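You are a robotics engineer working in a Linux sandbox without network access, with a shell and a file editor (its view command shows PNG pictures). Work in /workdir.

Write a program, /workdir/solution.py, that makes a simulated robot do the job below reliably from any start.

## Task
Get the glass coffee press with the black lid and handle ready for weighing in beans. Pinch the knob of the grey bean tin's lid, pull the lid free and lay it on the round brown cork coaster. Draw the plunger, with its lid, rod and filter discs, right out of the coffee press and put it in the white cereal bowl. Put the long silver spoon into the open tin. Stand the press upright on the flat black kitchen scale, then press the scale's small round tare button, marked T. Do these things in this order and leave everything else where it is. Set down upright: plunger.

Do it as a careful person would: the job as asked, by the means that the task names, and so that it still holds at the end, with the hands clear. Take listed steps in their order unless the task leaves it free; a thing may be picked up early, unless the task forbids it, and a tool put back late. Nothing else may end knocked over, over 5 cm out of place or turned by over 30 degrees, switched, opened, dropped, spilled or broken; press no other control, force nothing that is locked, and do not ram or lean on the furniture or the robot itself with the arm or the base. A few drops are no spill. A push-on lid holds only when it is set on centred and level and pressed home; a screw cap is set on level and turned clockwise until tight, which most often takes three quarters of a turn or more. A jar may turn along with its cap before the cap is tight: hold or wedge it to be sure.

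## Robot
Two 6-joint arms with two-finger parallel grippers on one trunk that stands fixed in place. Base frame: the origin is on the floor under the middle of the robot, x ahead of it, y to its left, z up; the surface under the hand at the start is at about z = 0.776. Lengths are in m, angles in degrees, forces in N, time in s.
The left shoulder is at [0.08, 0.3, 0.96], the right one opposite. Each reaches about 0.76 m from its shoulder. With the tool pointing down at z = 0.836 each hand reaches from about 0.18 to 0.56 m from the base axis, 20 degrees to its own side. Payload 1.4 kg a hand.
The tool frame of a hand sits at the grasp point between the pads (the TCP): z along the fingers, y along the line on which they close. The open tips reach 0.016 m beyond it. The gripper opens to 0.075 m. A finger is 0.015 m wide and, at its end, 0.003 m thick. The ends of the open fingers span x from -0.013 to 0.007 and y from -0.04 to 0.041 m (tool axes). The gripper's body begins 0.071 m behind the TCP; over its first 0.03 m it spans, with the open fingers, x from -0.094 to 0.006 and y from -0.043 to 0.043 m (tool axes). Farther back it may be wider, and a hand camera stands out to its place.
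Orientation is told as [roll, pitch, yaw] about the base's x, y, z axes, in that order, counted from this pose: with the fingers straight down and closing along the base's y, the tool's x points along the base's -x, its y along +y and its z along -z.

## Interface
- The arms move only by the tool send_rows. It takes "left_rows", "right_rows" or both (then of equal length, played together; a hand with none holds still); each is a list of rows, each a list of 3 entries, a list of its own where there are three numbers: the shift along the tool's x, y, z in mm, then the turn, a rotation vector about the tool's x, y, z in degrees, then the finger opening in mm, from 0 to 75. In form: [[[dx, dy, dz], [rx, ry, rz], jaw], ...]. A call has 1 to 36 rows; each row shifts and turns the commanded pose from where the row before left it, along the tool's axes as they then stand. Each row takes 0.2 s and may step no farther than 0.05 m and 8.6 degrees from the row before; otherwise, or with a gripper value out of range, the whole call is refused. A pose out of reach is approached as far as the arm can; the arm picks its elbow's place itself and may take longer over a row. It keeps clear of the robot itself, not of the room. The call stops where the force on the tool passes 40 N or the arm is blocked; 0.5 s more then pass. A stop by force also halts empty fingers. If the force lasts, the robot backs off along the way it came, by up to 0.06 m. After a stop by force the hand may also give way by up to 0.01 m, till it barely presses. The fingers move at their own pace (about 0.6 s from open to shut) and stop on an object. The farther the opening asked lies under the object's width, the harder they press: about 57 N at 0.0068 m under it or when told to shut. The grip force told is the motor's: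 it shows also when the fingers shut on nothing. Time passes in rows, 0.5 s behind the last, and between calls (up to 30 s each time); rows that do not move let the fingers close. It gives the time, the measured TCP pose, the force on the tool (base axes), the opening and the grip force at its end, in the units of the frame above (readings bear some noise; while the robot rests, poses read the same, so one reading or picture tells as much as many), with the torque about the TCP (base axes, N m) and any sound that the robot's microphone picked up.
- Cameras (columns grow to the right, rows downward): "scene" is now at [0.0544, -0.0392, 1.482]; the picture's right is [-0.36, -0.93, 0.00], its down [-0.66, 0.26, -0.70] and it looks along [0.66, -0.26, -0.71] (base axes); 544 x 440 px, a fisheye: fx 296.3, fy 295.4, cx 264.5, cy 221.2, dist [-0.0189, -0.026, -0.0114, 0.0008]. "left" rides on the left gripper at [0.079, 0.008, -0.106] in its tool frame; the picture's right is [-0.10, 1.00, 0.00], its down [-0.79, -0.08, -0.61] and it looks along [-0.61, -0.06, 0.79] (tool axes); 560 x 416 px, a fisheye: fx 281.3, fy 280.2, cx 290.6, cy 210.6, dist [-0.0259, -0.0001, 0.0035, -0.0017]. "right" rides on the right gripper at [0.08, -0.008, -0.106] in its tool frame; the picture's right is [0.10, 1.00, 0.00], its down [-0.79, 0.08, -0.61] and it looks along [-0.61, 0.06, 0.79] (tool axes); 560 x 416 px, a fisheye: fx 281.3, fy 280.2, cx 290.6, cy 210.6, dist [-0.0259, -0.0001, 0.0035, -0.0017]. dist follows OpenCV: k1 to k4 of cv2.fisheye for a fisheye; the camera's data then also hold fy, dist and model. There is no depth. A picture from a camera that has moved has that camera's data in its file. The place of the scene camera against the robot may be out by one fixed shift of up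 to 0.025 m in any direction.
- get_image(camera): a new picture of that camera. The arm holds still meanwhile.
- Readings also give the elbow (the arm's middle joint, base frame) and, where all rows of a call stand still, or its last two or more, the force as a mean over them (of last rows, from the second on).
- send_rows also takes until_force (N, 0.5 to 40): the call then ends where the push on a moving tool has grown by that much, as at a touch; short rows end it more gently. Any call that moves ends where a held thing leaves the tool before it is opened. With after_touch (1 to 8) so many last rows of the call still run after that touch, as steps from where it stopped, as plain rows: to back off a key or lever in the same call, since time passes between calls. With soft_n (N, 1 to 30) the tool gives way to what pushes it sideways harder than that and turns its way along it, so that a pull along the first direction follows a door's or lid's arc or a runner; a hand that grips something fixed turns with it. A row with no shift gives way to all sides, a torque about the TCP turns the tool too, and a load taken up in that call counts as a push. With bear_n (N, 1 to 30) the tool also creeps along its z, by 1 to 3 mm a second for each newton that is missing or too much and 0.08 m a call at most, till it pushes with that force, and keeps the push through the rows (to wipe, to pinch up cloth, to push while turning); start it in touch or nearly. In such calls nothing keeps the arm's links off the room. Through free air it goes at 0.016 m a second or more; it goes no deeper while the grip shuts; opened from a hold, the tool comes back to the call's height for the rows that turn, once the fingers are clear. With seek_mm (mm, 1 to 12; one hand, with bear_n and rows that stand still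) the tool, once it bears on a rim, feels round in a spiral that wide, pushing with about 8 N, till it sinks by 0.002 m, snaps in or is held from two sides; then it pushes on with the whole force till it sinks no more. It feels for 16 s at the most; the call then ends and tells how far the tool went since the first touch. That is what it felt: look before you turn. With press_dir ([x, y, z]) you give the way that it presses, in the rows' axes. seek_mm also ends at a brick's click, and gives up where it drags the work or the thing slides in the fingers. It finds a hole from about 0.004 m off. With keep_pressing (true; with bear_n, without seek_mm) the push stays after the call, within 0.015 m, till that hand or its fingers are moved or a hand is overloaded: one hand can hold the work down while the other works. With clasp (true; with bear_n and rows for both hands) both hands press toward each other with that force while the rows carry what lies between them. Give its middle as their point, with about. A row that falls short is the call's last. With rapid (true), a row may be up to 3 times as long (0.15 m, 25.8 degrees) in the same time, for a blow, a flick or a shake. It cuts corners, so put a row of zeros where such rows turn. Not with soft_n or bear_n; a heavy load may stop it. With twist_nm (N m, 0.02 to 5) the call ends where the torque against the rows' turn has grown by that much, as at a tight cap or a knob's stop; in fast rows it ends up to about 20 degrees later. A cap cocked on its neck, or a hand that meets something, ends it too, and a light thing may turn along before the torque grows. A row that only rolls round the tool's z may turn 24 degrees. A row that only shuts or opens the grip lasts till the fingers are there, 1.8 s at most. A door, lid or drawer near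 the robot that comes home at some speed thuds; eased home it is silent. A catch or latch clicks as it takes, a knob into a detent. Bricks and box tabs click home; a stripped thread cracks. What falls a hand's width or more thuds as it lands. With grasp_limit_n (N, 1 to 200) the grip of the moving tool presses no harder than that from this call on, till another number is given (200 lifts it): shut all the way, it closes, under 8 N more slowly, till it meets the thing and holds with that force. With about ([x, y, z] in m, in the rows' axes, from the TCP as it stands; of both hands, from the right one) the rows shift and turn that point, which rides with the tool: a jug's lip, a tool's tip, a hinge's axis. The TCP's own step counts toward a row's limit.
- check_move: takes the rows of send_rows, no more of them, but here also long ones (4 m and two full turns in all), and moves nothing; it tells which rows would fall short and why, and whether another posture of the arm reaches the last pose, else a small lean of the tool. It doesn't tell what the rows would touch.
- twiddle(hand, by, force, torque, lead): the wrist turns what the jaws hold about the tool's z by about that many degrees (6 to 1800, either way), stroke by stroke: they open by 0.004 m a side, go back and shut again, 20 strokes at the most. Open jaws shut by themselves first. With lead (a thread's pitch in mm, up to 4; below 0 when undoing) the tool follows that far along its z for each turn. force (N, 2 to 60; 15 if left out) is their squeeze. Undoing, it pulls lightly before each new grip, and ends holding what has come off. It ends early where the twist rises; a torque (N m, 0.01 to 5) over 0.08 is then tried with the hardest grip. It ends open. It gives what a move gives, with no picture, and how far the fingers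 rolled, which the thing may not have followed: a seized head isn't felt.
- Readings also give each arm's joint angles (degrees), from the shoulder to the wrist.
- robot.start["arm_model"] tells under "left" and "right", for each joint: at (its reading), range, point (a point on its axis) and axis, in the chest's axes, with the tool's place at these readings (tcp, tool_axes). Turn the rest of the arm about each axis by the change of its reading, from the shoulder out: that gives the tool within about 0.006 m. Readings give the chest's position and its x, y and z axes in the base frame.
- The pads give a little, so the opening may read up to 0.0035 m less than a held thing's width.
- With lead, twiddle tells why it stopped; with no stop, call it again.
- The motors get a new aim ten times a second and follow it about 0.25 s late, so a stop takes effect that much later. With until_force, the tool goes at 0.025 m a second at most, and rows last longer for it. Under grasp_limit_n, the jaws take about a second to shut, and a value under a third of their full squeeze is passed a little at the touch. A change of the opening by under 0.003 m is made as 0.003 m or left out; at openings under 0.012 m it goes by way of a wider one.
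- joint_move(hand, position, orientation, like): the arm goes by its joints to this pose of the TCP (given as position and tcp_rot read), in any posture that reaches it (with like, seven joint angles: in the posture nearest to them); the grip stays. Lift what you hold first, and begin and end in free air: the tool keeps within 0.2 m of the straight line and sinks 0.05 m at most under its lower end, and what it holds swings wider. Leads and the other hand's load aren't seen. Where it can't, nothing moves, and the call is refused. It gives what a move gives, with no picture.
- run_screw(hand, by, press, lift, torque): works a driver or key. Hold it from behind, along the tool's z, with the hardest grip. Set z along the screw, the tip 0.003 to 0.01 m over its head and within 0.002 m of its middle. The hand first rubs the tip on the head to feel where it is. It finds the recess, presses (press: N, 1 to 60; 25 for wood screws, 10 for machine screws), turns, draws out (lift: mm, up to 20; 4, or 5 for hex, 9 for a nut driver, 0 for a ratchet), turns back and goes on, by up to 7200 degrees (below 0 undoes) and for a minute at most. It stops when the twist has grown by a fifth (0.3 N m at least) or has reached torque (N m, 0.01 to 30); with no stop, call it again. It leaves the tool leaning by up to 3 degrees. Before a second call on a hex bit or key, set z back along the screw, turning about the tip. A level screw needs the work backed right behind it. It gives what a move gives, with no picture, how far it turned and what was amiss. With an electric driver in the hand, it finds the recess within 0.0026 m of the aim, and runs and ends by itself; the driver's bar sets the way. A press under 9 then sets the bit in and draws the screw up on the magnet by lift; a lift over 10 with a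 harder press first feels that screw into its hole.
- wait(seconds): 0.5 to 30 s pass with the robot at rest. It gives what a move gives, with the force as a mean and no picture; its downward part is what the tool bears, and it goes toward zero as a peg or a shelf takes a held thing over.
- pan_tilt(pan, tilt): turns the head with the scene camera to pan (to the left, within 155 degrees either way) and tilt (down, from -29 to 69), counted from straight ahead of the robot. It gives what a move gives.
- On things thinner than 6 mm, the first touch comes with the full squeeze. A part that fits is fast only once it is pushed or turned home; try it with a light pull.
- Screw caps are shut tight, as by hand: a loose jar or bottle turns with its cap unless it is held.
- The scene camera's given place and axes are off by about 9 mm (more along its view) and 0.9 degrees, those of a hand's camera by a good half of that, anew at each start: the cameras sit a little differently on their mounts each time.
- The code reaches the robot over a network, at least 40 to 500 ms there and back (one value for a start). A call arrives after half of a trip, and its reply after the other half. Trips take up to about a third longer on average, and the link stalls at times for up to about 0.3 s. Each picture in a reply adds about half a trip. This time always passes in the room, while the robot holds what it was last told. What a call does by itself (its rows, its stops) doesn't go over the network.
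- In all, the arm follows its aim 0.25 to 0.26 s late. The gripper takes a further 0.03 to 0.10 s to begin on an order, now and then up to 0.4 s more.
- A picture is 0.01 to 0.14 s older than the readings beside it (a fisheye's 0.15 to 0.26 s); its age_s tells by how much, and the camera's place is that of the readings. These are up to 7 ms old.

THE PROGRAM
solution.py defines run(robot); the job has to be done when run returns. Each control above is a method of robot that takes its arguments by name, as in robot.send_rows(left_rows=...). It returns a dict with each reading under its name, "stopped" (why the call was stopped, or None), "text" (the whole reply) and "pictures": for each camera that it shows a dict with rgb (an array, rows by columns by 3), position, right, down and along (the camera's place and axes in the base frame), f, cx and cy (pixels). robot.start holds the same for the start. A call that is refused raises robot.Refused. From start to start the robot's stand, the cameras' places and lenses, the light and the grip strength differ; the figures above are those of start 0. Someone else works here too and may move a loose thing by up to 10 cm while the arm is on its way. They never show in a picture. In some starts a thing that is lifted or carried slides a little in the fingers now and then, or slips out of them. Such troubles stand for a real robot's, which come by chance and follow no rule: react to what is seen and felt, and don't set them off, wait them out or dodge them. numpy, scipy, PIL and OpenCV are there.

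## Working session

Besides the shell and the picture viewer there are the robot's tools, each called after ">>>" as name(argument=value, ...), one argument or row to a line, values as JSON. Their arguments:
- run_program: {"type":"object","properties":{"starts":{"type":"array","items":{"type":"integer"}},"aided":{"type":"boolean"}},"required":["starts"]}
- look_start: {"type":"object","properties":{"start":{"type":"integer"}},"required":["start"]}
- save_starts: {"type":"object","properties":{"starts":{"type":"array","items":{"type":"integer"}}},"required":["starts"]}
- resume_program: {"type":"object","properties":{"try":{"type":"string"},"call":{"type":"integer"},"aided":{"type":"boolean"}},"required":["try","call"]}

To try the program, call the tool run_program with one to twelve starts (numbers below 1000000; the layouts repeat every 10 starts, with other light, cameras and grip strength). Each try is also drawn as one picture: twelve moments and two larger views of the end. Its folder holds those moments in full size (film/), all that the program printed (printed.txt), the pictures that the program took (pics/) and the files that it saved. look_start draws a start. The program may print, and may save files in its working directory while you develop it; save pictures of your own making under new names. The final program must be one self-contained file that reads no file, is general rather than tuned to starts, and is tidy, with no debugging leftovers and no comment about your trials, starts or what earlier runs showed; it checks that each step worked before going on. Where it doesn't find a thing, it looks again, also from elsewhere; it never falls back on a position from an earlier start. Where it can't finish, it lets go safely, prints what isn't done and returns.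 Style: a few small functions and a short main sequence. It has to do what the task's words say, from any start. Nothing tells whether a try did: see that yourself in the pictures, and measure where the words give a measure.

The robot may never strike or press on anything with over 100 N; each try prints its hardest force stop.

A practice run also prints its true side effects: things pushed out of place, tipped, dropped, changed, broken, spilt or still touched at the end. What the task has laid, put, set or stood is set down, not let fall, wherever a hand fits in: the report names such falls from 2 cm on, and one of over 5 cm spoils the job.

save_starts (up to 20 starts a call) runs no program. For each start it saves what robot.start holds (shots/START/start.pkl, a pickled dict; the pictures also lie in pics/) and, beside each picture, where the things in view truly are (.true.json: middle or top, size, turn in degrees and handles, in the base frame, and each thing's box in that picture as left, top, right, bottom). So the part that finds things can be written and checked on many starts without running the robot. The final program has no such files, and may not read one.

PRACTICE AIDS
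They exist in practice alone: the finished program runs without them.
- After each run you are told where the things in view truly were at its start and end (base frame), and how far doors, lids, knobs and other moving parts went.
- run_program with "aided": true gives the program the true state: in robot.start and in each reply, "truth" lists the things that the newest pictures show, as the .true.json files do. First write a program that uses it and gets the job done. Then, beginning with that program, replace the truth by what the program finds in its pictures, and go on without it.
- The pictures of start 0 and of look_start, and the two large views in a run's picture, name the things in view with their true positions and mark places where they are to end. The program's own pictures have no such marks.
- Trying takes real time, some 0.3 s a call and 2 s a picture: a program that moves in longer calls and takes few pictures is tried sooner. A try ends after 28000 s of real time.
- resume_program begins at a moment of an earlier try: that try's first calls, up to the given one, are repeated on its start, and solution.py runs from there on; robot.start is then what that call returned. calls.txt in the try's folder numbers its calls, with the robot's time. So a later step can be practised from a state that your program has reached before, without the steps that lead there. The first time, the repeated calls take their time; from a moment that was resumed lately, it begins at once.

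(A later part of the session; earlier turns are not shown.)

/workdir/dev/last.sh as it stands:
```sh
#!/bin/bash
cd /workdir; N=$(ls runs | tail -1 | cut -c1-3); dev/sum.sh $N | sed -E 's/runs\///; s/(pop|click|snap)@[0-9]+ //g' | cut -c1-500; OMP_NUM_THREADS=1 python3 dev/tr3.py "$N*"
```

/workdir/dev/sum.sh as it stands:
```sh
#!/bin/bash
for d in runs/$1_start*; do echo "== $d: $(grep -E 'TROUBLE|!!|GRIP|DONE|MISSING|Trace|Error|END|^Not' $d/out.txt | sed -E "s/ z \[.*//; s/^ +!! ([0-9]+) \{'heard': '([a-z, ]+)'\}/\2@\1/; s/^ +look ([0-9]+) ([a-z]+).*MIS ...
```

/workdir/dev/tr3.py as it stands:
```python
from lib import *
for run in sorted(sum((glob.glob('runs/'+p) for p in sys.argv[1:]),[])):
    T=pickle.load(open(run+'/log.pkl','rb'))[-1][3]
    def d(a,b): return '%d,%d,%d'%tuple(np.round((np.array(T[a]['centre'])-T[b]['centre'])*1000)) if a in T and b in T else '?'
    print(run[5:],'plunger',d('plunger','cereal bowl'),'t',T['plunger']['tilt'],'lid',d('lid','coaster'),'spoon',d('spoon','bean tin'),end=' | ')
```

>>> run_program(
  starts=[200,201,202,203,204,205,206,207,208,209,210,211],
  aided=true,
)

```text
start 200: the program ran to its end; ended at 284 s after 165 calls; force stops 0; side effects: none; picture: runs/028_start200/film.png
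truly, at the start (base frame, m): bean tin middle [0.44, 0.135, 0.817], turned -94.0 degrees; plunger middle [0.424, -0.085, 0.896], turned -94.0 degrees; cereal bowl middle [0.441, -0.267, 0.806], turned -94.0 degrees; spoon middle [0.529, 0.259, 0.781], turned -94.0 degrees; coffee press middle [0.422, -0.112, 0.859], turned -94.0 degrees; kitchen scale pan top [0.667, -0.032, 0.79], turned -94.0 degrees; kitchen scale tare button middle [0.559, -0.079, 0.792], slid to -0.0 (shut 0.0, open 0.002); coaster middle [0.363, 0.26, 0.775], turned -94.0 degrees; lid middle [0.44, 0.135, 0.87], turned -94.0 degrees; mug middle [0.424, -0.516, 0.82], turned -154.0 degrees; top cutlery unit drawer middle [0.5, -0.415, 0.653], slid to 0.0 (shut 0.0, open 0.437); kettle middle [0.635, -0.443, 0.886], turned -114.0 degrees; kettle base middle [0.648, -0.415, 0.784], turned -114.0 degrees; kettle lid middle [0.647, -0.418, 0.987], turned to -0.0 degrees (shut 0.0, open 82.0); kitchen scale middle [0.649, -0.031, 0.781], turned -94.0 degrees; second cutlery unit drawer middle [0.5, -0.415, 0.524], slid to 0.0 (shut 0.0, open 0.437)
truly, at the end (base frame, m): bean tin middle [0.439, 0.134, 0.817], turned -94.0 degrees; plunger middle [0.441, -0.266, 0.889], turned -110.0 degrees; cereal bowl middle [0.441, -0.267, 0.806], turned -94.0 degrees; spoon middle [0.462, 0.12, 0.849], turned 154.0 degrees; coffee press middle [0.669, -0.057, 0.877], turned -82.0 degrees; mug middle [0.424, -0.516, 0.82], turned -154.0 degrees; mug middle [0.351, -0.699, 0.82], turned -94.0 degrees; microwave door middle [0.437, -0.796, 0.914], turned to 0.0 degrees (shut 0.0, open 100.0); lid middle [0.366, 0.26, 0.8], turned -85.0 degrees; coaster middle [0.364, 0.259, 0.775], turned -94.0 degrees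; kettle switch middle [0.537, -0.426, 0.81], turned to 0.0 degrees (shut 0.0, open 14.0); kettle lid middle [0.647, -0.418, 0.987], turned to -0.0 degrees (shut 0.0, open 82.0)
truly, parts that move: kitchen scale tare button slides from 0 (shut) to 2 (open) mm: -0 at the start, -0 to 2 on the way, -0 at the end; top cutlery unit drawer slides from 0 (shut) to 437 (open) mm: 0 at the start, 0 to 0 on the way, 0 at the end; kettle lid turns from 0 (shut) to 82 (open) degrees: -0 at the start, -0 to -0 on the way, -0 at the end; second cutlery unit drawer slides from 0 (shut) to 437 (open) mm: 0 at the start, 0 to 0 on the way, 0 at the end; microwave door turns from 0 (shut) to 100 (open) degrees: 0 at the start, 0 to 0 on the way, 0 at the end; kettle switch turns from 0 (shut) to 14 (open) degrees: 0 at the start, 0 to 0 on the way, 0 at the end

start 201: the program ran to its end; ended at 284 s after 165 calls; force stops 0; side effects: none; picture: runs/028_start201/film.png
truly, at the start (base frame, m): bean tin middle [0.505, 0.067, 0.813], turned -95.0 degrees; plunger middle [0.487, -0.153, 0.892], turned -95.0 degrees; cereal bowl middle [0.501, -0.335, 0.802], turned -95.0 degrees; spoon middle [0.596, 0.189, 0.777], turned -95.0 degrees; coffee press middle [0.485, -0.179, 0.855], turned -95.0 degrees; kitchen scale pan top [0.73, -0.103, 0.786], turned -95.0 degrees; kitchen scale tare button middle [0.622, -0.149, 0.787], slid to -0.0 (shut 0.0, open 0.002); coaster middle [0.431, 0.193, 0.771], turned -95.0 degrees; lid middle [0.505, 0.067, 0.866], turned -95.0 degrees; kettle switch middle [0.595, -0.495, 0.806], turned to 0.0 degrees (shut 0.0, open 14.0); mug middle [0.48, -0.584, 0.816], turned -155.0 degrees; top cutlery unit drawer middle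 [0.558, -0.483, 0.649], slid to 0.0 (shut 0.0, open 0.437); kettle middle [0.692, -0.514, 0.882], turned -115.0 degrees; kettle lid middle [0.705, -0.489, 0.983], turned to -0.0 degrees (shut 0.0, open 82.0); kettle base middle [0.706, -0.486, 0.78], turned -115.0 degrees; kitchen scale middle [0.712, -0.102, 0.777], turned -95.0 degrees
truly, at the end (base frame, m): bean tin middle [0.507, 0.067, 0.813], turned -95.0 degrees; plunger middle [0.503, -0.334, 0.885], turned -120.0 degrees; cereal bowl middle [0.501, -0.335, 0.802], turned -95.0 degrees; spoon middle [0.531, 0.051, 0.845], turned 148.0 degrees; coffee press middle [0.739, -0.13, 0.873], turned -85.0 degrees; kitchen scale tare button middle [0.622, -0.149, 0.787], slid to -0.0 (shut 0.0, open 0.002); mug middle [0.48, -0.584, 0.816], turned -155.0 degrees; mug middle [0.405, -0.766, 0.816], turned -95.0 degrees; kettle switch middle [0.595, -0.495, 0.806], turned to 0.0 degrees (shut 0.0, open 14.0)
truly, parts that move: kitchen scale tare button slides from 0 (shut) to 2 (open) mm: -0 at the start, -0 to 2 on the way, -0 at the end; kettle switch turns from 0 (shut) to 14 (open) degrees: 0 at the start, 0 to 0 on the way, 0 at the end; top cutlery unit drawer slides from 0 (shut) to 437 (open) mm: 0 at the start, 0 to 0 on the way, 0 at the end; kettle lid turns from 0 (shut) to 82 (open) degrees: -0 at the start, -0 to -0 on the way, -0 at the end; second cutlery unit drawer slides from 0 (shut) to 437 (open) mm: 0 at the start, 0 to 0 on the way, 0 at the end

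start 202: the program ran to its end; ended at 330 s after 188 calls; force stops 0; side effects: none; picture: runs/028_start202/film.png
truly, at the start (base frame, m): bean tin middle [0.474, 0.108, 0.825], turned -94.0 degrees; plunger middle [0.457, -0.111, 0.904], turned -94.0 degrees; cereal bowl middle [0.474, -0.293, 0.814], turned -94.0 degrees; spoon middle [0.564, 0.232, 0.789], turned -94.0 degrees; coffee press middle [0.455, -0.138, 0.867], turned -94.0 degrees; kitchen scale pan top [0.7, -0.059, 0.798], turned -94.0 degrees; kitchen scale tare button middle [0.592, -0.106, 0.799], slid to -0.0 (shut 0.0, open 0.002); coaster middle [0.399, 0.234, 0.783], turned -94.0 degrees; lid middle [0.474, 0.108, 0.878], turned -94.0 degrees; kettle switch middle [0.568, -0.453, 0.818], turned to 0.0 degrees (shut 0.0, open 14.0); mug middle [0.455, -0.542, 0.828], turned -154.0 degrees; top cutlery unit drawer middle [0.532, -0.441, 0.661], slid to 0.0 (shut 0.0, open 0.437); kettle middle [0.666, -0.471, 0.894], turned -114.0 degrees; kettle base middle [0.679, -0.442, 0.792], turned -114.0 degrees; kettle lid middle [0.678, -0.445, 0.995], turned to -0.0 degrees (shut 0.0, open 82.0); kitchen scale middle [0.682, -0.058, 0.789], turned -94.0 degrees
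truly, at the end (base frame, m): bean tin middle [0.474, 0.108, 0.825], turned -94.0 degrees; plunger middle [0.476, -0.292, 0.897], turned -120.0 degrees; cereal bowl middle [0.474, -0.293, 0.814], turned -94.0 degrees; spoon middle [0.5, 0.093, 0.857], turned 149.0 degrees; coffee press middle [0.709, -0.086, 0.885], turned -86.0 degrees; mug middle [0.455, -0.542, 0.828], turned -154.0 degrees; mug middle [0.381, -0.725, 0.828], turned -94.0 degrees; microwave door middle [0.467, -0.823, 0.921], turned to 0.0 degrees (shut 0.0, open 100.0); kettle switch middle [0.568, -0.453, 0.818], turned to 0.0 degrees (shut 0.0, open 14.0); lid middle [0.401, 0.235, 0.808], turned -74.0 degrees; coaster middle [0.399, 0.234, 0.783], turned -94.0 degrees
truly, parts that move: kitchen scale tare button slides from 0 (shut) to 2 (open) mm: -0 at the start, -0 to 2 on the way, -0 at the end; kettle switch turns from 0 (shut) to 14 (open) degrees: 0 at the start, 0 to 0 on the way, 0 at the end; top cutlery unit drawer slides from 0 (shut) to 437 (open) mm: 0 at the start, 0 to 0 on the way, 0 at the end; kettle lid turns from 0 (shut) to 82 (open) degrees: -0 at the start, -0 to -0 on the way, -0 at the end; microwave door turns from 0 (shut) to 100 (open) degrees: 0 at the start, 0 to 0 on the way, 0 at the end; second cutlery unit drawer slides from 0 (shut) to 437 (open) mm: 0 at the start, 0 to 0 on the way, 0 at the end

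start 203: the program ran to its end; ended at 293 s after 166 calls; force stops 0; side effects: none; picture: runs/028_start203/film.png
truly, at the start (base frame, m): bean tin middle [0.472, 0.111, 0.815], turned -96.0 degrees; plunger middle [0.451, -0.108, 0.893], turned -96.0 degrees; cereal bowl middle [0.463, -0.29, 0.804], turned -96.0 degrees; spoon middle [0.564, 0.233, 0.779], turned -96.0 degrees; coffee press middle [0.448, -0.135, 0.856], turned -96.0 degrees; kitchen scale pan top [0.694, -0.062, 0.788], turned -96.0 degrees; kitchen scale tare button middle [0.585, -0.106, 0.789], slid to -0.0 (shut 0.0, open 0.002); coaster middle [0.399, 0.239, 0.773], turned -96.0 degrees; lid middle [0.472, 0.111, 0.868], turned -96.0 degrees; kettle switch middle [0.554, -0.452, 0.808], turned to 0.0 degrees (shut 0.0, open 14.0); mug middle [0.438, -0.539, 0.817], turned -156.0 degrees; top cutlery unit drawer middle [0.517, -0.44, 0.65], slid to 0.0 (shut 0.0, open 0.437); kettle middle [0.651, -0.472, 0.884], turned -116.0 degrees; kettle lid middle [0.664, -0.447, 0.984], turned to -0.0 degrees (shut 0.0, open 82.0); kettle base middle [0.665, -0.444, 0.781], turned -116.0 degrees; kitchen scale middle [0.676, -0.06, 0.779], turned -96.0 degrees
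truly, at the end (base frame, m): bean tin middle [0.469, 0.106, 0.815], turned -95.0 degrees; plunger middle [0.464, -0.29, 0.886], turned -120.0 degrees; cereal bowl middle [0.463, -0.29, 0.804], turned -96.0 degrees; spoon middle [0.493, 0.092, 0.846], turned 154.0 degrees; coffee press middle [0.698, -0.087, 0.874], turned -87.0 degrees; mug middle [0.438, -0.539, 0.817], turned -156.0 degrees; mug middle [0.36, -0.72, 0.817], turned -96.0 degrees; microwave door middle [0.444, -0.82, 0.911], turned to 0.0 degrees (shut 0.0, open 100.0); kettle switch middle [0.554, -0.452, 0.808], turned to 0.0 degrees (shut 0.0, open 14.0); lid middle [0.401, 0.238, 0.798], turned -74.0 degrees; coaster middle [0.4, 0.237, 0.773], turned -95.0 degrees; kettle lid middle [0.664, -0.447, 0.984], turned to -0.0 degrees (shut 0.0, open 82.0)
truly, parts that move: kitchen scale tare button slides from 0 (shut) to 2 (open) mm: -0 at the start, -0 to 2 on the way, -0 at the end; kettle switch turns from 0 (shut) to 14 (open) degrees: 0 at the start, 0 to 0 on the way, 0 at the end; top cutlery unit drawer slides from 0 (shut) to 437 (open) mm: 0 at the start, 0 to 0 on the way, 0 at the end; kettle lid turns from 0 (shut) to 82 (open) degrees: -0 at the start, -0 to -0 on the way, -0 at the end; microwave door turns from 0 (shut) to 100 (open) degrees: 0 at the start, 0 to 0 on the way, 0 at the end; second cutlery unit drawer slides from 0 (shut) to 437 (open) mm: 0 at the start, 0 to 0 on the way, 0 at the end

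start 204: the program ran to its end; ended at 283 s after 165 calls; force stops 0; side effects: none; picture: runs/028_start204/film.png
truly, at the start (base frame, m): bean tin middle [0.493, 0.105, 0.822], turned -90.0 degrees; plunger middle [0.494, -0.115, 0.9], turned -90.0 degrees; cereal bowl middle [0.525, -0.295, 0.811], turned -90.0 degrees; spoon middle [0.573, 0.236, 0.786], turned -90.0 degrees; coffee press middle [0.494, -0.142, 0.864], turned -90.0 degrees; kitchen scale pan top [0.732, -0.044, 0.795], turned -90.0 degrees; coaster middle [0.408, 0.225, 0.78], turned -90.0 degrees; lid middle [0.493, 0.105, 0.875], turned -90.0 degrees; mug middle [0.526, -0.545, 0.825], turned -150.0 degrees; top cutlery unit drawer middle [0.594, -0.438, 0.658], slid to 0.0 (shut 0.0, open 0.437); kettle middle [0.731, -0.457, 0.891], turned -110.0 degrees; kettle base middle [0.741, -0.427, 0.789], turned -110.0 degrees; kettle lid middle [0.741, -0.43, 0.992], turned to -0.0 degrees (shut 0.0, open 82.0); clear plastic bag middle [0.591, 0.635, 0.778], its own corners [[0.443, 0.778, 0.779], [0.484, 0.455, 0.778], [0.74, 0.488, 0.78], [0.699, 0.81, 0.779]], 100% lying open; kitchen scale middle [0.714, -0.044, 0.786], turned -90.0 degrees; mug middle [0.466, -0.733, 0.825], turned -90.0 degrees
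truly, at the end (base frame, m): bean tin middle [0.494, 0.106, 0.822], turned -90.0 degrees; plunger middle [0.526, -0.294, 0.894], turned -111.0 degrees; cereal bowl middle [0.525, -0.295, 0.811], turned -90.0 degrees; spoon middle [0.521, 0.099, 0.853], turned 168.0 degrees; coffee press middle [0.743, -0.069, 0.882], turned -79.0 degrees; kitchen scale tare button middle [0.628, -0.099, 0.796], slid to -0.0 (shut 0.0, open 0.002); mug middle [0.526, -0.545, 0.825], turned -150.0 degrees; mug middle [0.466, -0.733, 0.825], turned -90.0 degrees; lid middle [0.41, 0.225, 0.805], turned -70.0 degrees
truly, parts that move: top cutlery unit drawer slides from 0 (shut) to 437 (open) mm: 0 at the start, 0 to 0 on the way, 0 at the end; kettle lid turns from 0 (shut) to 82 (open) degrees: -0 at the start, -0 to -0 on the way, -0 at the end; second cutlery unit drawer slides from 0 (shut) to 437 (open) mm: 0 at the start, 0 to 0 on the way, 0 at the end; kitchen scale tare button slides from 0 (shut) to 2 (open) mm: -0 at the start, -0 to 2 on the way, -0 at the end; kettle switch turns from 0 (shut) to 14 (open) degrees: 0 at the start, 0 to 0 on the way, 0 at the end

start 205: the program ran to its end; ended at 397 s after 201 calls; force stops 0; side effects: none; picture: runs/028_start205/film.png
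truly, at the start (base frame, m): bean tin middle [0.446, 0.091, 0.824], turned -91.0 degrees; plunger middle [0.441, -0.129, 0.902], turned -91.0 degrees; cereal bowl middle [0.467, -0.309, 0.813], turned -91.0 degrees; spoon middle [0.529, 0.219, 0.788], turned -91.0 degrees; coffee press middle [0.441, -0.155, 0.866], turned -91.0 degrees; kitchen scale pan top [0.681, -0.064, 0.797], turned -91.0 degrees; coaster middle [0.364, 0.213, 0.782], turned -91.0 degrees; lid middle [0.446, 0.091, 0.877], turned -91.0 degrees; mug middle [0.462, -0.559, 0.827], turned -151.0 degrees; top cutlery unit drawer middle [0.533, -0.454, 0.66], slid to 0.0 (shut 0.0, open 0.437); kettle middle [0.669, -0.477, 0.893], turned -111.0 degrees; kettle base middle [0.68, -0.447, 0.791], turned -111.0 degrees; kettle lid middle [0.68, -0.451, 0.994], turned to -0.0 degrees (shut 0.0, open 82.0); kitchen scale middle [0.663, -0.064, 0.788], turned -91.0 degrees; clear plastic bag middle [0.558, 0.618, 0.78], its own corners [[0.414, 0.765, 0.781], [0.446, 0.442, 0.78], [0.703, 0.467, 0.782], [0.671, 0.79, 0.781]], 100% lying open; second cutlery unit drawer middle [0.533, -0.454, 0.531], slid to 0.0 (shut 0.0, open 0.437)
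truly, at the end (base frame, m): bean tin middle [0.449, 0.094, 0.824], turned -91.0 degrees; plunger middle [0.468, -0.309, 0.896], turned -120.0 degrees; cereal bowl middle [0.467, -0.309, 0.813], turned -91.0 degrees; spoon middle [0.472, 0.079, 0.855], turned 148.0 degrees; coffee press middle [0.691, -0.091, 0.884], turned -80.0 degrees; mug middle [0.462, -0.559, 0.827], turned -151.0 degrees; mug middle [0.397, -0.746, 0.827], turned -91.0 degrees; lid middle [0.366, 0.212, 0.807], turned -82.0 degrees; coaster middle [0.365, 0.213, 0.782], turned -91.0 degrees; kettle switch middle [0.57, -0.464, 0.817], turned to 0.0 degrees (shut 0.0, open 14.0); clear plastic bag middle [0.558, 0.618, 0.78], its own corners [[0.414, 0.765, 0.781], [0.446, 0.442, 0.78], [0.703, 0.467, 0.782], [0.671, 0.79, 0.781]], 100% lying open; microwave door middle [0.488, -0.839, 0.92], turned to 0.0 degrees (shut 0.0, open 100.0)
truly, parts that move: top cutlery unit drawer slides from 0 (shut) to 437 (open) mm: 0 at the start, 0 to 0 on the way, 0 at the end; kettle lid turns from 0 (shut) to 82 (open) degrees: -0 at the start, -0 to -0 on the way, -0 at the end; second cutlery unit drawer slides from 0 (shut) to 437 (open) mm: 0 at the start, 0 to 0 on the way, 0 at the end; microwave door turns from 0 (shut) to 100 (open) degrees: 0 at the start, 0 to 0 on the way, 0 at the end; kettle switch turns from 0 (shut) to 14 (open) degrees: 0 at the start, 0 to 0 on the way, 0 at the end; kitchen scale tare button slides from 0 (shut) to 2 (open) mm: -0 at the start, -0 to 2 on the way, -0 at the end

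start 206: the program ran to its end; ended at 1644 s after 755 calls; force stops 0; side effects: coffee press tipped; picture: runs/028_start206/film.png
truly, at the start (base frame, m): bean tin middle [0.435, 0.138, 0.814], turned -91.0 degrees; plunger middle [0.43, -0.082, 0.892], turned -91.0 degrees; cereal bowl middle [0.456, -0.262, 0.803], turned -91.0 degrees; spoon middle [0.518, 0.267, 0.778], turned -91.0 degrees; coffee press middle [0.429, -0.108, 0.856], turned -91.0 degrees; kitchen scale pan top [0.669, -0.017, 0.787], turned -91.0 degrees; kitchen scale tare button middle [0.564, -0.07, 0.788], slid to -0.0 (shut 0.0, open 0.002); coaster middle [0.352, 0.26, 0.772], turned -91.0 degrees; lid middle [0.435, 0.138, 0.867], turned -91.0 degrees; mug middle [0.45, -0.512, 0.817], turned -151.0 degrees; top cutlery unit drawer middle [0.522, -0.407, 0.65], slid to 0.0 (shut 0.0, open 0.437); kettle middle [0.658, -0.429, 0.883], turned -111.0 degrees; kettle lid middle [0.668, -0.403, 0.984], turned to -0.0 degrees (shut 0.0, open 82.0); kettle base middle [0.669, -0.4, 0.781], turned -111.0 degrees; kitchen scale middle [0.651, -0.016, 0.778], turned -91.0 degrees; mug middle [0.386, -0.699, 0.817], turned -91.0 degrees
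truly, at the end (base frame, m): bean tin middle [0.436, 0.142, 0.814], turned -92.0 degrees; plunger middle [0.457, -0.263, 0.886], turned -113.0 degrees; cereal bowl middle [0.456, -0.264, 0.803], turned -91.0 degrees; spoon middle [0.463, 0.124, 0.847], turned 154.0 degrees; coffee press middle [0.401, -0.154, 0.846], turned -125.0 degrees; kitchen scale pan top [0.669, -0.017, 0.787], turned -91.0 degrees; kitchen scale tare button middle [0.564, -0.07, 0.788], slid to -0.0 (shut 0.0, open 0.002); mug middle [0.45, -0.512, 0.817], turned -151.0 degrees; mug middle [0.386, -0.699, 0.817], turned -91.0 degrees; microwave door middle [0.477, -0.792, 0.91], turned to 0.0 degrees (shut 0.0, open 100.0); lid middle [0.355, 0.261, 0.797], turned -81.0 degrees; coaster middle [0.354, 0.263, 0.772], turned -91.0 degrees; kettle switch middle [0.559, -0.417, 0.807], turned to 0.0 degrees (shut 0.0, open 14.0)
truly, parts that move: kitchen scale tare button slides from 0 (shut) to 2 (open) mm: -0 at the start, -0 to -0 on the way, -0 at the end; top cutlery unit drawer slides from 0 (shut) to 437 (open) mm: 0 at the start, 0 to 0 on the way, 0 at the end; kettle lid turns from 0 (shut) to 82 (open) degrees: -0 at the start, -0 to -0 on the way, -0 at the end; microwave door turns from 0 (shut) to 100 (open) degrees: 0 at the start, 0 to 0 on the way, 0 at the end; kettle switch turns from 0 (shut) to 14 (open) degrees: 0 at the start, 0 to 0 on the way, 0 at the end

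start 207: the program ran to its end; ended at 322 s after 161 calls; force stops 0; side effects: none; picture: runs/028_start207/film.png
truly, at the start (base frame, m): bean tin middle [0.494, 0.117, 0.817], turned -88.0 degrees; plunger middle [0.502, -0.103, 0.895], turned -88.0 degrees; cereal bowl middle [0.538, -0.282, 0.806], turned -88.0 degrees; spoon middle [0.57, 0.25, 0.781], turned -88.0 degrees; coffee press middle [0.503, -0.13, 0.858], turned -88.0 degrees; kitchen scale pan top [0.737, -0.025, 0.79], turned -88.0 degrees; kitchen scale tare button middle [0.635, -0.083, 0.791], slid to -0.0 (shut 0.0, open 0.002); coaster middle [0.405, 0.234, 0.775], turned -88.0 degrees; lid middle [0.494, 0.117, 0.87], turned -88.0 degrees; mug middle [0.546, -0.532, 0.819], turned -148.0 degrees; top cutlery unit drawer middle [0.612, -0.423, 0.653], slid to 0.0 (shut 0.0, open 0.437); kettle middle [0.749, -0.437, 0.886], turned -108.0 degrees; kettle lid middle [0.758, -0.411, 0.987], turned to -0.0 degrees (shut 0.0, open 82.0); kettle base middle [0.759, -0.407, 0.783], turned -108.0 degrees; clear plastic bag middle [0.576, 0.649, 0.773], its own corners [[0.423, 0.787, 0.774], [0.474, 0.466, 0.773], [0.729, 0.507, 0.775], [0.678, 0.828, 0.774]], 100% lying open; mug middle [0.493, -0.722, 0.819], turned -88.0 degrees
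truly, at the end (base frame, m): bean tin middle [0.494, 0.117, 0.817], turned -88.0 degrees; plunger middle [0.539, -0.282, 0.889], turned -99.0 degrees; cereal bowl middle [0.538, -0.282, 0.806], turned -88.0 degrees; spoon middle [0.52, 0.103, 0.849], turned 152.0 degrees; coffee press middle [0.741, -0.052, 0.876], turned -88.0 degrees; lid middle [0.407, 0.235, 0.8], turned -69.0 degrees; mug middle [0.493, -0.722, 0.819], turned -88.0 degrees; mug middle [0.546, -0.532, 0.819], turned -148.0 degrees; coaster middle [0.406, 0.234, 0.775], turned -88.0 degrees
truly, parts that move: kitchen scale tare button slides from 0 (shut) to 2 (open) mm: -0 at the start, -0 to 2 on the way, -0 at the end; top cutlery unit drawer slides from 0 (shut) to 437 (open) mm: 0 at the start, 0 to 0 on the way, 0 at the end; kettle lid turns from 0 (shut) to 82 (open) degrees: -0 at the start, -0 to -0 on the way, -0 at the end; kettle switch turns from 0 (shut) to 14 (open) degrees: 0 at the start, 0 to 0 on the way, 0 at the end; second cutlery unit drawer slides from 0 (shut) to 437 (open) mm: 0 at the start, 0 to 0 on the way, 0 at the end

start 208: the program ran to its end; ended at 322 s after 170 calls; force stops 0; side effects: none; picture: runs/028_start208/film.png
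truly, at the start (base frame, m): bean tin middle [0.48, 0.066, 0.813], turned -95.0 degrees; plunger middle [0.462, -0.154, 0.891], turned -95.0 degrees; cereal bowl middle [0.478, -0.335, 0.802], turned -95.0 degrees; spoon middle [0.57, 0.189, 0.777], turned -95.0 degrees; coffee press middle [0.46, -0.18, 0.854], turned -95.0 degrees; kitchen scale pan top [0.705, -0.103, 0.786], turned -95.0 degrees; kitchen scale tare button middle [0.597, -0.15, 0.787], slid to -0.0 (shut 0.0, open 0.002); coaster middle [0.405, 0.192, 0.771], turned -95.0 degrees; lid middle [0.48, 0.066, 0.866], turned -95.0 degrees; kettle switch middle [0.572, -0.496, 0.806], turned to 0.0 degrees (shut 0.0, open 14.0); mug middle [0.458, -0.585, 0.815], turned -155.0 degrees; top cutlery unit drawer middle [0.535, -0.484, 0.649], slid to 0.0 (shut 0.0, open 0.437); kettle middle [0.669, -0.514, 0.882], turned -115.0 degrees; kettle lid middle [0.681, -0.489, 0.983], turned to -0.0 degrees (shut 0.0, open 82.0); kettle base middle [0.682, -0.486, 0.779], turned -115.0 degrees; kitchen scale middle [0.687, -0.102, 0.777], turned -95.0 degrees
truly, at the end (base frame, m): bean tin middle [0.481, 0.066, 0.813], turned -95.0 degrees; plunger middle [0.477, -0.335, 0.884], turned -131.0 degrees; cereal bowl middle [0.477, -0.335, 0.802], turned -95.0 degrees; spoon middle [0.503, 0.051, 0.845], turned 162.0 degrees; coffee press middle [0.711, -0.128, 0.872], turned -85.0 degrees; kitchen scale pan top [0.705, -0.103, 0.786], turned -95.0 degrees; kitchen scale tare button middle [0.597, -0.15, 0.787], slid to -0.0 (shut 0.0, open 0.002); mug middle [0.458, -0.585, 0.815], turned -155.0 degrees; mug middle [0.383, -0.767, 0.815], turned -95.0 degrees; kettle switch middle [0.572, -0.496, 0.806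], turned to 0.0 degrees (shut 0.0, open 14.0)
truly, parts that move: kitchen scale tare button slides from 0 (shut) to 2 (open) mm: -0 at the start, -0 to 2 on the way, -0 at the end; kettle switch turns from 0 (shut) to 14 (open) degrees: 0 at the start, 0 to 0 on the way, 0 at the end; top cutlery unit drawer slides from 0 (shut) to 437 (open) mm: 0 at the start, 0 to 0 on the way, 0 at the end; kettle lid turns from 0 (shut) to 82 (open) degrees: -0 at the start, -0 to -0 on the way, -0 at the end; second cutlery unit drawer slides from 0 (shut) to 437 (open) mm: 0 at the start, 0 to 0 on the way, 0 at the end

start 209: the program ran to its end; ended at 325 s after 189 calls; force stops 0; side effects: none; picture: runs/028_start209/film.png
truly, at the start (base frame, m): bean tin middle [0.456, 0.112, 0.815], turned -97.0 degrees; plunger middle [0.43, -0.107, 0.893], turned -97.0 degrees; cereal bowl middle [0.438, -0.289, 0.804], turned -97.0 degrees; spoon middle [0.551, 0.231, 0.779], turned -97.0 degrees; coffee press middle [0.427, -0.133, 0.857], turned -97.0 degrees; kitchen scale pan top [0.674, -0.066, 0.788], turned -97.0 degrees; kitchen scale tare button middle [0.565, -0.108, 0.789], slid to -0.0 (shut 0.0, open 0.002); coaster middle [0.386, 0.241, 0.773], turned -97.0 degrees; lid middle [0.456, 0.112, 0.868], turned -97.0 degrees; kettle switch middle [0.526, -0.453, 0.808], turned to 0.0 degrees (shut 0.0, open 14.0); mug middle [0.408, -0.537, 0.818], turned -157.0 degrees; kettle middle [0.622, -0.475, 0.884], turned -117.0 degrees; top cutlery unit drawer middle [0.489, -0.44, 0.651], slid to 0.0 (shut 0.0, open 0.437); kettle lid middle [0.636, -0.45, 0.985], turned to -0.0 degrees (shut 0.0, open 82.0); kettle base middle [0.637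, -0.447, 0.782], turned -117.0 degrees; kitchen scale middle [0.657, -0.063, 0.779], turned -97.0 degrees
truly, at the end (base frame, m): bean tin middle [0.457, 0.111, 0.815], turned -97.0 degrees; plunger middle [0.438, -0.291, 0.887], turned -109.0 degrees; cereal bowl middle [0.438, -0.289, 0.804], turned -97.0 degrees; spoon middle [0.482, 0.095, 0.847], turned 154.0 degrees; coffee press middle [0.679, -0.093, 0.875], turned -87.0 degrees; kitchen scale tare button middle [0.565, -0.108, 0.789], slid to -0.0 (shut 0.0, open 0.002); mug middle [0.408, -0.537, 0.818], turned -157.0 degrees; mug middle [0.326, -0.716, 0.818], turned -97.0 degrees; microwave door middle [0.408, -0.818, 0.911], turned to 0.0 degrees (shut 0.0, open 100.0); kettle switch middle [0.526, -0.453, 0.808], turned to 0.0 degrees (shut 0.0, open 14.0); kettle lid middle [0.636, -0.45, 0.985], turned to -0.0 degrees (shut 0.0, open 82.0); lid middle [0.386, 0.241, 0.798], turned -77.0 degrees; coaster middle [0.387, 0.239, 0.773], turned -97.0 degrees; kettle middle [0.622, -0.475, 0.884], turned -117.0 degrees
truly, parts that move: kitchen scale tare button slides from 0 (shut) to 2 (open) mm: -0 at the start, -0 to 2 on the way, -0 at the end; kettle switch turns from 0 (shut) to 14 (open) degrees: 0 at the start, 0 to 0 on the way, 0 at the end; top cutlery unit drawer slides from 0 (shut) to 437 (open) mm: 0 at the start, 0 to 0 on the way, 0 at the end; kettle lid turns from 0 (shut) to 82 (open) degrees: -0 at the start, -0 to -0 on the way, -0 at the end; microwave door turns from 0 (shut) to 100 (open) degrees: 0 at the start, 0 to 0 on the way, 0 at the end; second cutlery unit drawer slides from 0 (shut) to 437 (open) mm: 0 at the start, 0 to 0 on the way, 0 at the end

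start 210: the program ran to its end; ended at 289 s after 168 calls; force stops 0; side effects: none; picture: runs/028_start210/film.png
truly, at the start (base frame, m): bean tin middle [0.568, -0.175, 0.828], turned -94.0 degrees; plunger middle [0.553, -0.395, 0.906], turned -94.0 degrees; cereal bowl middle [0.57, -0.576, 0.817], turned -94.0 degrees; spoon middle [0.657, -0.051, 0.792], turned -94.0 degrees; coffee press middle [0.551, -0.422, 0.869], turned -94.0 degrees; kitchen scale pan top [0.795, -0.342, 0.801], turned -94.0 degrees; lid middle [0.568, -0.175, 0.881], turned -94.0 degrees; coaster middle [0.492, -0.05, 0.786], turned -94.0 degrees; clear plastic bag middle [0.705, 0.346, 0.783], its own corners [[0.568, 0.499, 0.785], [0.585, 0.175, 0.784], [0.842, 0.188, 0.785], [0.825, 0.512, 0.785]], 100% lying open; kitchen scale middle [0.777, -0.34, 0.792], turned -94.0 degrees; saucer middle [0.655, 0.616, 0.793], turned -14.0 degrees
truly, at the end (base frame, m): bean tin middle [0.569, -0.173, 0.828], turned -93.0 degrees; plunger middle [0.571, -0.577, 0.899], turned -121.0 degrees; cereal bowl middle [0.57, -0.577, 0.817], turned -93.0 degrees; spoon middle [0.57, -0.143, 0.86], turned -108.0 degrees; coffee press middle [0.785, -0.366, 0.887], turned -102.0 degrees; kitchen scale pan top [0.795, -0.342, 0.801], turned -94.0 degrees; kitchen scale tare button middle [0.687, -0.389, 0.802], slid to -0.0 (shut 0.0, open 0.002)
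truly, parts that move: kitchen scale tare button slides from 0 (shut) to 2 (open) mm: -0 at the start, -0 to 2 on the way, -0 at the end; kettle switch turns from 0 (shut) to 14 (open) degrees: 0 at the start, 0 to 0 on the way, 0 at the end; kettle lid turns from 0 (shut) to 82 (open) degrees: -0 at the start, -0 to -0 on the way, -0 at the end; top cutlery unit drawer slides from 0 (shut) to 437 (open) mm: 0 at the start, 0 to 0 on the way, 0 at the end; second cutlery unit drawer slides from 0 (shut) to 437 (open) mm: 0 at the start, 0 to 0 on the way, 0 at the end

start 211: the program ran to its end; ended at 332 s after 174 calls; force stops 0; side effects: none; picture: runs/028_start211/film.png
truly, at the start (base frame, m): bean tin middle [0.505, 0.067, 0.816], turned -95.0 degrees; plunger middle [0.487, -0.153, 0.895], turned -95.0 degrees; cereal bowl middle [0.501, -0.335, 0.805], turned -95.0 degrees; spoon middle [0.596, 0.189, 0.78], turned -95.0 degrees; coffee press middle [0.485, -0.179, 0.858], turned -95.0 degrees; kitchen scale pan top [0.73, -0.103, 0.789], turned -95.0 degrees; kitchen scale tare button middle [0.622, -0.149, 0.79], slid to -0.0 (shut 0.0, open 0.002); coaster middle [0.431, 0.193, 0.774], turned -95.0 degrees; lid middle [0.505, 0.067, 0.869], turned -95.0 degrees; kettle switch middle [0.595, -0.495, 0.809], turned to 0.0 degrees (shut 0.0, open 14.0); mug middle [0.48, -0.584, 0.819], turned -155.0 degrees; top cutlery unit drawer middle [0.558, -0.483, 0.652], slid to 0.0 (shut 0.0, open 0.437); kettle middle [0.692, -0.514, 0.885], turned -115.0 degrees; kettle lid middle [0.705, -0.489, 0.986], turned to -0.0 degrees (shut 0.0, open 82.0); kettle base middle [0.706, -0.486, 0.783], turned -115.0 degrees; kitchen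 scale middle [0.712, -0.102, 0.78], turned -95.0 degrees
truly, at the end (base frame, m): bean tin middle [0.505, 0.065, 0.816], turned -95.0 degrees; plunger middle [0.501, -0.334, 0.888], turned -118.0 degrees; cereal bowl middle [0.501, -0.335, 0.805], turned -95.0 degrees; spoon middle [0.531, 0.05, 0.849], turned 151.0 degrees; coffee press middle [0.737, -0.13, 0.876], turned -85.0 degrees; kitchen scale tare button middle [0.622, -0.149, 0.79], slid to -0.0 (shut 0.0, open 0.002); mug middle [0.48, -0.584, 0.819], turned -155.0 degrees; mug middle [0.405, -0.766, 0.819], turned -95.0 degrees; kettle switch middle [0.595, -0.495, 0.809], turned to 0.0 degrees (shut 0.0, open 14.0)
truly, parts that move: kitchen scale tare button slides from 0 (shut) to 2 (open) mm: -0 at the start, -0 to 2 on the way, -0 at the end; kettle switch turns from 0 (shut) to 14 (open) degrees: 0 at the start, 0 to 0 on the way, 0 at the end; top cutlery unit drawer slides from 0 (shut) to 437 (open) mm: 0 at the start, 0 to 0 on the way, 0 at the end; kettle lid turns from 0 (shut) to 82 (open) degrees: -0 at the start, -0 to -0 on the way, -0 at the end
```

```bash
/workdir/dev/last.sh
```

```text
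== 028_start200: l [lid] r [plunger] l [spoon] r [press] [tare] END cpu 41 
== 028_start201: l [lid] r [plunger] l [spoon] r [press] [tare] END cpu 39 
== 028_start202: l [lid] r [plunger] l T: the spoon isn't where it was l [spoon] r [press] [tare] END cpu 52 
== 028_start203: l [lid] r [plunger] l [spoon] r [press] [tare] END cpu 42 
== 028_start204: l [lid] r [plunger] l [spoon] r [press] [tare] END cpu 38 
== 028_start205: l [lid] r [plunger] l !!102 T: stopped in row 8 (left hand): the held thing left the tool T: the spoon slipped l [spoon] r [press] [tare] END cpu 52 
== 028_start206: l [lid] r [plunger] l [spoon] r miss31right T: the press isn't where it was miss32scene miss33scene miss34scene miss35scene miss36scene miss37scene miss38scene miss39scene miss40scene miss41scene miss42scene miss43scene miss44scene miss45scene miss46scene T: can't find the press miss47scene miss48scene miss49scene miss50scene miss51scene miss52scene miss53scene miss54scene miss55scene miss56scene miss57scene miss58scene miss59scene miss60scene miss61scene T: can't find the press
== 028_start207: l [lid] r [plunger] l [spoon] r [press] [tare] END cpu 40 
== 028_start208: l [lid] r [plunger] l [spoon] r [press] [tare] END cpu 40 
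== 028_start209: l [lid] r !!51 T: stopped in row 10 (right hand): the held thing left the tool T: the plunger slipped r [plunger] l [spoon] r [press] [tare] END cpu 42 
== 028_start210: r [lid] r [plunger] l [spoon] r [press] [tare] END cpu 36 
== 028_start211: l [lid] r [plunger] l [spoon] r miss31right T: the press isn't where it was miss32scene r [press] [tare] END cpu 43 
028_start200 plunger 0,1,83 t 1 lid 2,1,25 spoon 23,-14,32 | 028_start201 plunger 2,1,83 t 2 lid 2,-2,25 spoon 24,-16,32 | 028_start202 plunger 2,1,83 t 3 lid 2,1,25 spoon 26,-15,32 | 028_start203 plunger 1,0,82 t 1 lid 1,1,25 spoon 24,-14,31 | 028_start204 plunger 1,1,83 t 2 lid 1,0,25 spoon 27,-7,31 | 028_start205 plunger 1,0,83 t 1 lid 1,-1,25 spoon 23,-15,31 | 028_start206 plunger 1,1,83 t 1 lid 1,-2,25 spoon 27,-18,33 | 028_start207 plunger 1,0,83 t 1 lid 1,1,25 spoon 26,-14,32 | 028_start208 plunger 0,0,82 t 1 lid 3,1,25 spoon 22,-15,32 | 028_start209 plunger 0,-2,83 t 2 lid -1,2,25 spoon 25,-16,32 | 028_start210 plunger 1,0,82 t 1 lid 2,2,25 spoon 1,30,32 | 028_start211 plunger 0,1,83 t 1 lid 3,2,25 spoon 26,-15,33 | 
```

```bash
cd /workdir; cat runs/028_start206/out.txt | tail -40; wc -l src/*.py; cat dev/debug.py
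```

```text
  locate press False counter  
  look 125 scene lid:0.69/135(1,4,0) plunger:0.83/94(2,1,-1) press:0.36/197w0.37(29,47,9 y34 t0/63) scale:0.81/104(3,2,0 y0) tin:0.73/84(2,3,-1) bowl:0.79/52(1,0,0) MISSING
    search [(0.24, [0.36, -0.16]), (0.23, [0.78, -0.46]), (0.21, [0.72, -0.56])]
  locate press False counter  
  look 126 scene lid:0.67/135(1,4,0) plunger:0.83/95(2,1,-1) press:0.37/197w0.38(29,47,9 y34 t0/63) scale:0.82/104(3,2,0 y0) tin:0.74/84(2,3,-1) bowl:0.80/52(1,0,0) MISSING
    search [(0.25, [0.39, -0.18]), (0.21, [0.72, -0.57]), (0.2, [0.85, -0.33])]
  locate press False counter  
  look 127 scene lid:0.69/135(1,4,0) plunger:0.83/95(2,1,-1) press:0.37/199w0.38(29,47,9 y34 t0/63) scale:0.82/104(3,2,0 y0) tin:0.71/84(2,3,-1) bowl:0.78/52(1,0,0) MISSING
    search [(0.26, [0.39, -0.18]), (0.22, [0.78, -0.46]), (0.22, [0.72, -0.56])]
  locate press False counter  
  look 128 scene lid:0.81/135(1,4,0) plunger:0.86/94(2,1,-1) press:0.26/179w0.27(29,47,9 y34 t0/63) scale:0.85/95(3,2,0 y0) tin:0.72/82(2,3,-1) bowl:0.79/54(1,0,0) MISSING
    search [(0.23, [0.35, -0.1]), (0.21, [0.76, -0.48]), (0.2, [0.4, 0.12])]
  locate press False counter  
  look 129 scene lid:0.75/135(1,4,0) plunger:0.86/94(2,1,-1) press:0.27/179w0.28(29,47,9 y34 t0/63) scale:0.85/95(3,2,0 y0) tin:0.73/82(2,3,-1) bowl:0.78/54(1,0,0) MISSING
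    search [(0.23, [0.35, -0.1]), (0.2, [0.76, -0.48]), (0.2, [0.4, -0.18])]
  locate press False counter  
  look 130 scene lid:0.75/135(1,4,0) plunger:0.86/94(2,1,-1) press:0.27/178w0.28(29,47,9 y34 t0/63) scale:0.85/95(3,2,0 y0) tin:0.75/82(2,3,-1) bowl:0.79/54(1,0,0) MISSING
    search [(0.23, [0.35, -0.1]), (0.21, [0.76, -0.48]), (0.2, [0.89, -0.35])]
  locate press False counter  
  look 131 scene lid:0.71/135(1,4,0) press:0.31/187w0.32(29,47,9 y34 t0/63) scale:0.87/104(3,2,0 y0) tin:0.75/84(2,3,-1) MISSING
    search [(0.2, [-0.03, 0.36]), (0.16, [0.07, 0.83]), (0.16, [0.7, 0.89])]
  locate press False counter  
  look 132 scene lid:0.70/135(1,4,0) press:0.34/156w0.35(29,47,9 y34 t0/63) scale:0.87/104(3,2,0 y0) tin:0.71/84(2,3,-1) MISSING
    search [(0.16, [0.31, -0.06]), (0.16, [0.09, 0.33]), (0.16, [0.14, 0.31])]
  locate press False counter  
  look 133 scene lid:0.72/135(1,4,0) press:0.31/188w0.32(29,47,9 y34 t0/63) scale:0.87/104(3,2,0 y0) tin:0.72/84(2,3,-1) MISSING
    search [(0.22, [-0.03, 0.36]), (0.16, [0.3, -0.07]), (0.16, [0.7, 0.89])]
  locate press False counter  
  look 134 scene plunger:0.84/94(2,1,-1) press:0.30/177w0.30(29,47,9 y34 t0/63) scale:0.89/85(3,2,0 y0) tin:0.69/80(2,3,-1) bowl:0.81/57(1,0,0) MISSING
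    search [(0.22, [0.4, -0.68]), (0.21, [0.54, -0.39]), (0.2, [0.86, -0.33])]
  locate press False counter  
  look 135 scene plunger:0.85/94(2,1,-1) press:0.29/177w0.30(29,47,9 y34 t0/63) scale:0.88/85(3,2,0 y0) tin:0.70/80(2,3,-1) bowl:0.82/57(1,0,0) MISSING
    search [(0.21, [0.54, -0.39]), (0.21, [0.77, -0.47]), (0.2, [0.33, -0.1])]
  locate press False counter  
  look 136 scene plunger:0.85/94(2,1,-1) press:0.29/177w0.30(29,47,9 y34 t0/63) scale:0.88/85(3,2,0 y0) tin:0.69/80(2,3,-1) bowl:0.80/57(1,0,0) MISSING
    search [(0.26, [0.55, -0.98]), (0.22, [0.54, -0.39]), (0.2, [0.86, -0.33])]
  locate press False counter  
TROUBLE can't find the press
Not done (can't find the press): standing the press on the scale; taring the scale
END cpu 558
  183 src/p1_geometry.py
  329 src/p2_vision.py
  186 src/p3_search.py
  123 src/p4_plan.py
  141 src/p5_rig.py
  343 src/p6_job.py
 1305 total

# ================= development layer (not part of the final program)
import sys, pickle, time, traceback
np.set_printoptions(suppress=True,linewidth=200)
_REPLAY=False; _LOG=[]; _TRUTH={}; _SC={}; _NP=[0]; _R=[None]
_TN=dict(tin='bean tin',coaster='coaster',bowl='cereal bowl',scale='kitchen scale',spoon='spoon',lid='lid',plunger='plunger',press='coffee press')
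_TP=dict(tin=[0,0,.045],coaster=[0,0,.003],bowl=[0,0,.034],scale=[0,0,.009],spoon=[0,0,.008],lid=[0,0,-.017],plunger=[0,0,-.092],press=[.027,0,.0865])
def _err(w,n):
    t=_TRUTH.get(_TN[n])
    if not t or not w.known(n): return ''
    P=w.pose(n); e=np.round((apply(P,_TP[n])-t['centre'])*1000).astype(int)
    y=' y%d'%((np.degrees(np.arctan2(P[1,0],P[0,0]))-t['yaw']+180)%360-180) if n in TURNS else ''
    tl=' t%.0f/%d'%(tilt_of(P),t.get('tilt',0)) if tilt_of(P)>1.5 or t.get('tilt',0)>1 else ''
    return '(%d,%d,%d%s%s)'%(*e,y,tl)
class _Spy:
    def __init__(s,robot):
        s.r=robot; s.Refused=robot.Refused; s.start=robot.start; s.note('start',{},s.start)
    def note(s,c,a,r):
        for x in r.get('truth') or []: _TRUTH[x['name']]=x
        _LOG.append((c,a,r,dict(_TRUTH)))
        if c=='get_image': _NP[0]+=1
        ex={k:v for k,v in r.items() if k=='heard' or 'reach' in k or (k=='stopped' and v)}
        if ex: print('    !!',len(_LOG)-1,ex)
    def __getattr__(s,c):
        def f(**a):
            r=getattr(s.r,c)(**a); s.note(c,a,r); return r
        return f
def _wrap(owner,name,after,before=None):
    old=owner[name] if isinstance(owner,dict) else getattr(owner,name)
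    def f(*a,**k):
        if before: before(*a,**k)
        r=old(*a,**k); after(r,*a,**k); return r
    if isinstance(owner,dict): owner[name]=f
    else: setattr(owner,name,f)
def _fmt(w): return ' '.join(f'{k}:{a/max(b,1):.2f}/{b}'+(f'w{c:.2f}' if c<.45 else '')+(_err(w,k) if k in _TN else '') for k,(a,b,c) in _SC.items())
def _show(tag):
    def f(r,s,h,pose=None,*a,**k):
        w=s.world; R=s.readings; P=w.pose(h)
        e='err %s %.1f'%(np.round((P-pose)[:3,3]*1000).astype(int),gap(P,pose)[1]) if np.shape(pose)==(4,4) else pose
        print('    .',tag,len(_LOG)-1,h[0],R['time_s'],e,'lag',np.round(np.degrees(w.joints[h]-s.aim[h]),1),'Fz',R[h+'_force'][2],'w',R[h+'_width'],'q',np.round(np.degrees(w.joints[h])).astype(int))
    return f
_wrap(World,'fit',lambda r,*a:_SC.update(r[2]))
_wrap(Rig,'look',lambda r,s,c,*a:print('  look',_NP[0]-1,c,_fmt(s.world),'MISSING' if False in r[1].values() else ''),lambda *a:_SC.clear())
for _n in ('move','settle','reach','bear','set_jaw'): _wrap(Rig,_n,_show(_n))
_wrap(Search,'everywhere',lambda r,s,*a:print('    search',[(round(float(x),2),np.round(p[:2,3],2).tolist()) for x,p in sorted(r,key=lambda x:-x[0])[:3]]))
_wrap(Search,'polish',lambda r,*a:_R.__setitem__(0,r))
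_G=globals()
_wrap(_G,'locate',lambda r,w,v,n,*a:print('  locate',n,r,w.holder.get(n),_fmt(w),_err(w,n) if n=='spoon' else ''),lambda *a:_SC.clear())
_wrap(_G,'note_spoon',lambda r,w,s,p:print('  spoon',r,'%.2f'%s,_err(w,'spoon')))
_wrap(_G,"is_done",lambda r,w,v,c:print("DONE" if r else "  not yet",c.thing))
_wrap(_G,'best_grip',lambda r,w,c,f:print('GRIP',c.thing,r[0],'z',np.round(r[1][:3,2],2),'cpu %.0f'%time.process_time()))
_wrap(_G,'let_go',lambda r,s,*a:print('  released',*[n+_err(s.world,n) for n in s.world.things]))
_run=run
def run(robot):
    out=sys.stdout
    if not _REPLAY: sys.stdout=open('out.txt','w',buffering=1)
    try: _run(_Spy(robot))
    except Exception: print(traceback.format_exc())
    finally:
        print('END cpu %.0f'%time.process_time()); sys.stdout=out
        if not _REPLAY: pickle.dump(_LOG,open('log.pkl','wb'))
import copy
_WORLDS=[]
_wrap(Rig,'look',lambda r,s,c,*a:_LOG[-1][1].__setitem__('world',copy.deepcopy(s.world.__dict__)))
_wrap(_G,'bed_in',_show('bed_in'))

def _ti(s,*a): print('TROUBLE',*a); Exception.__init__(s,*a)
Trouble.__init__=_ti
_wrap(_G,'shows_zero',lambda r,*a:print('DONE tare' if r else 'TROUBLE not zero'))
```

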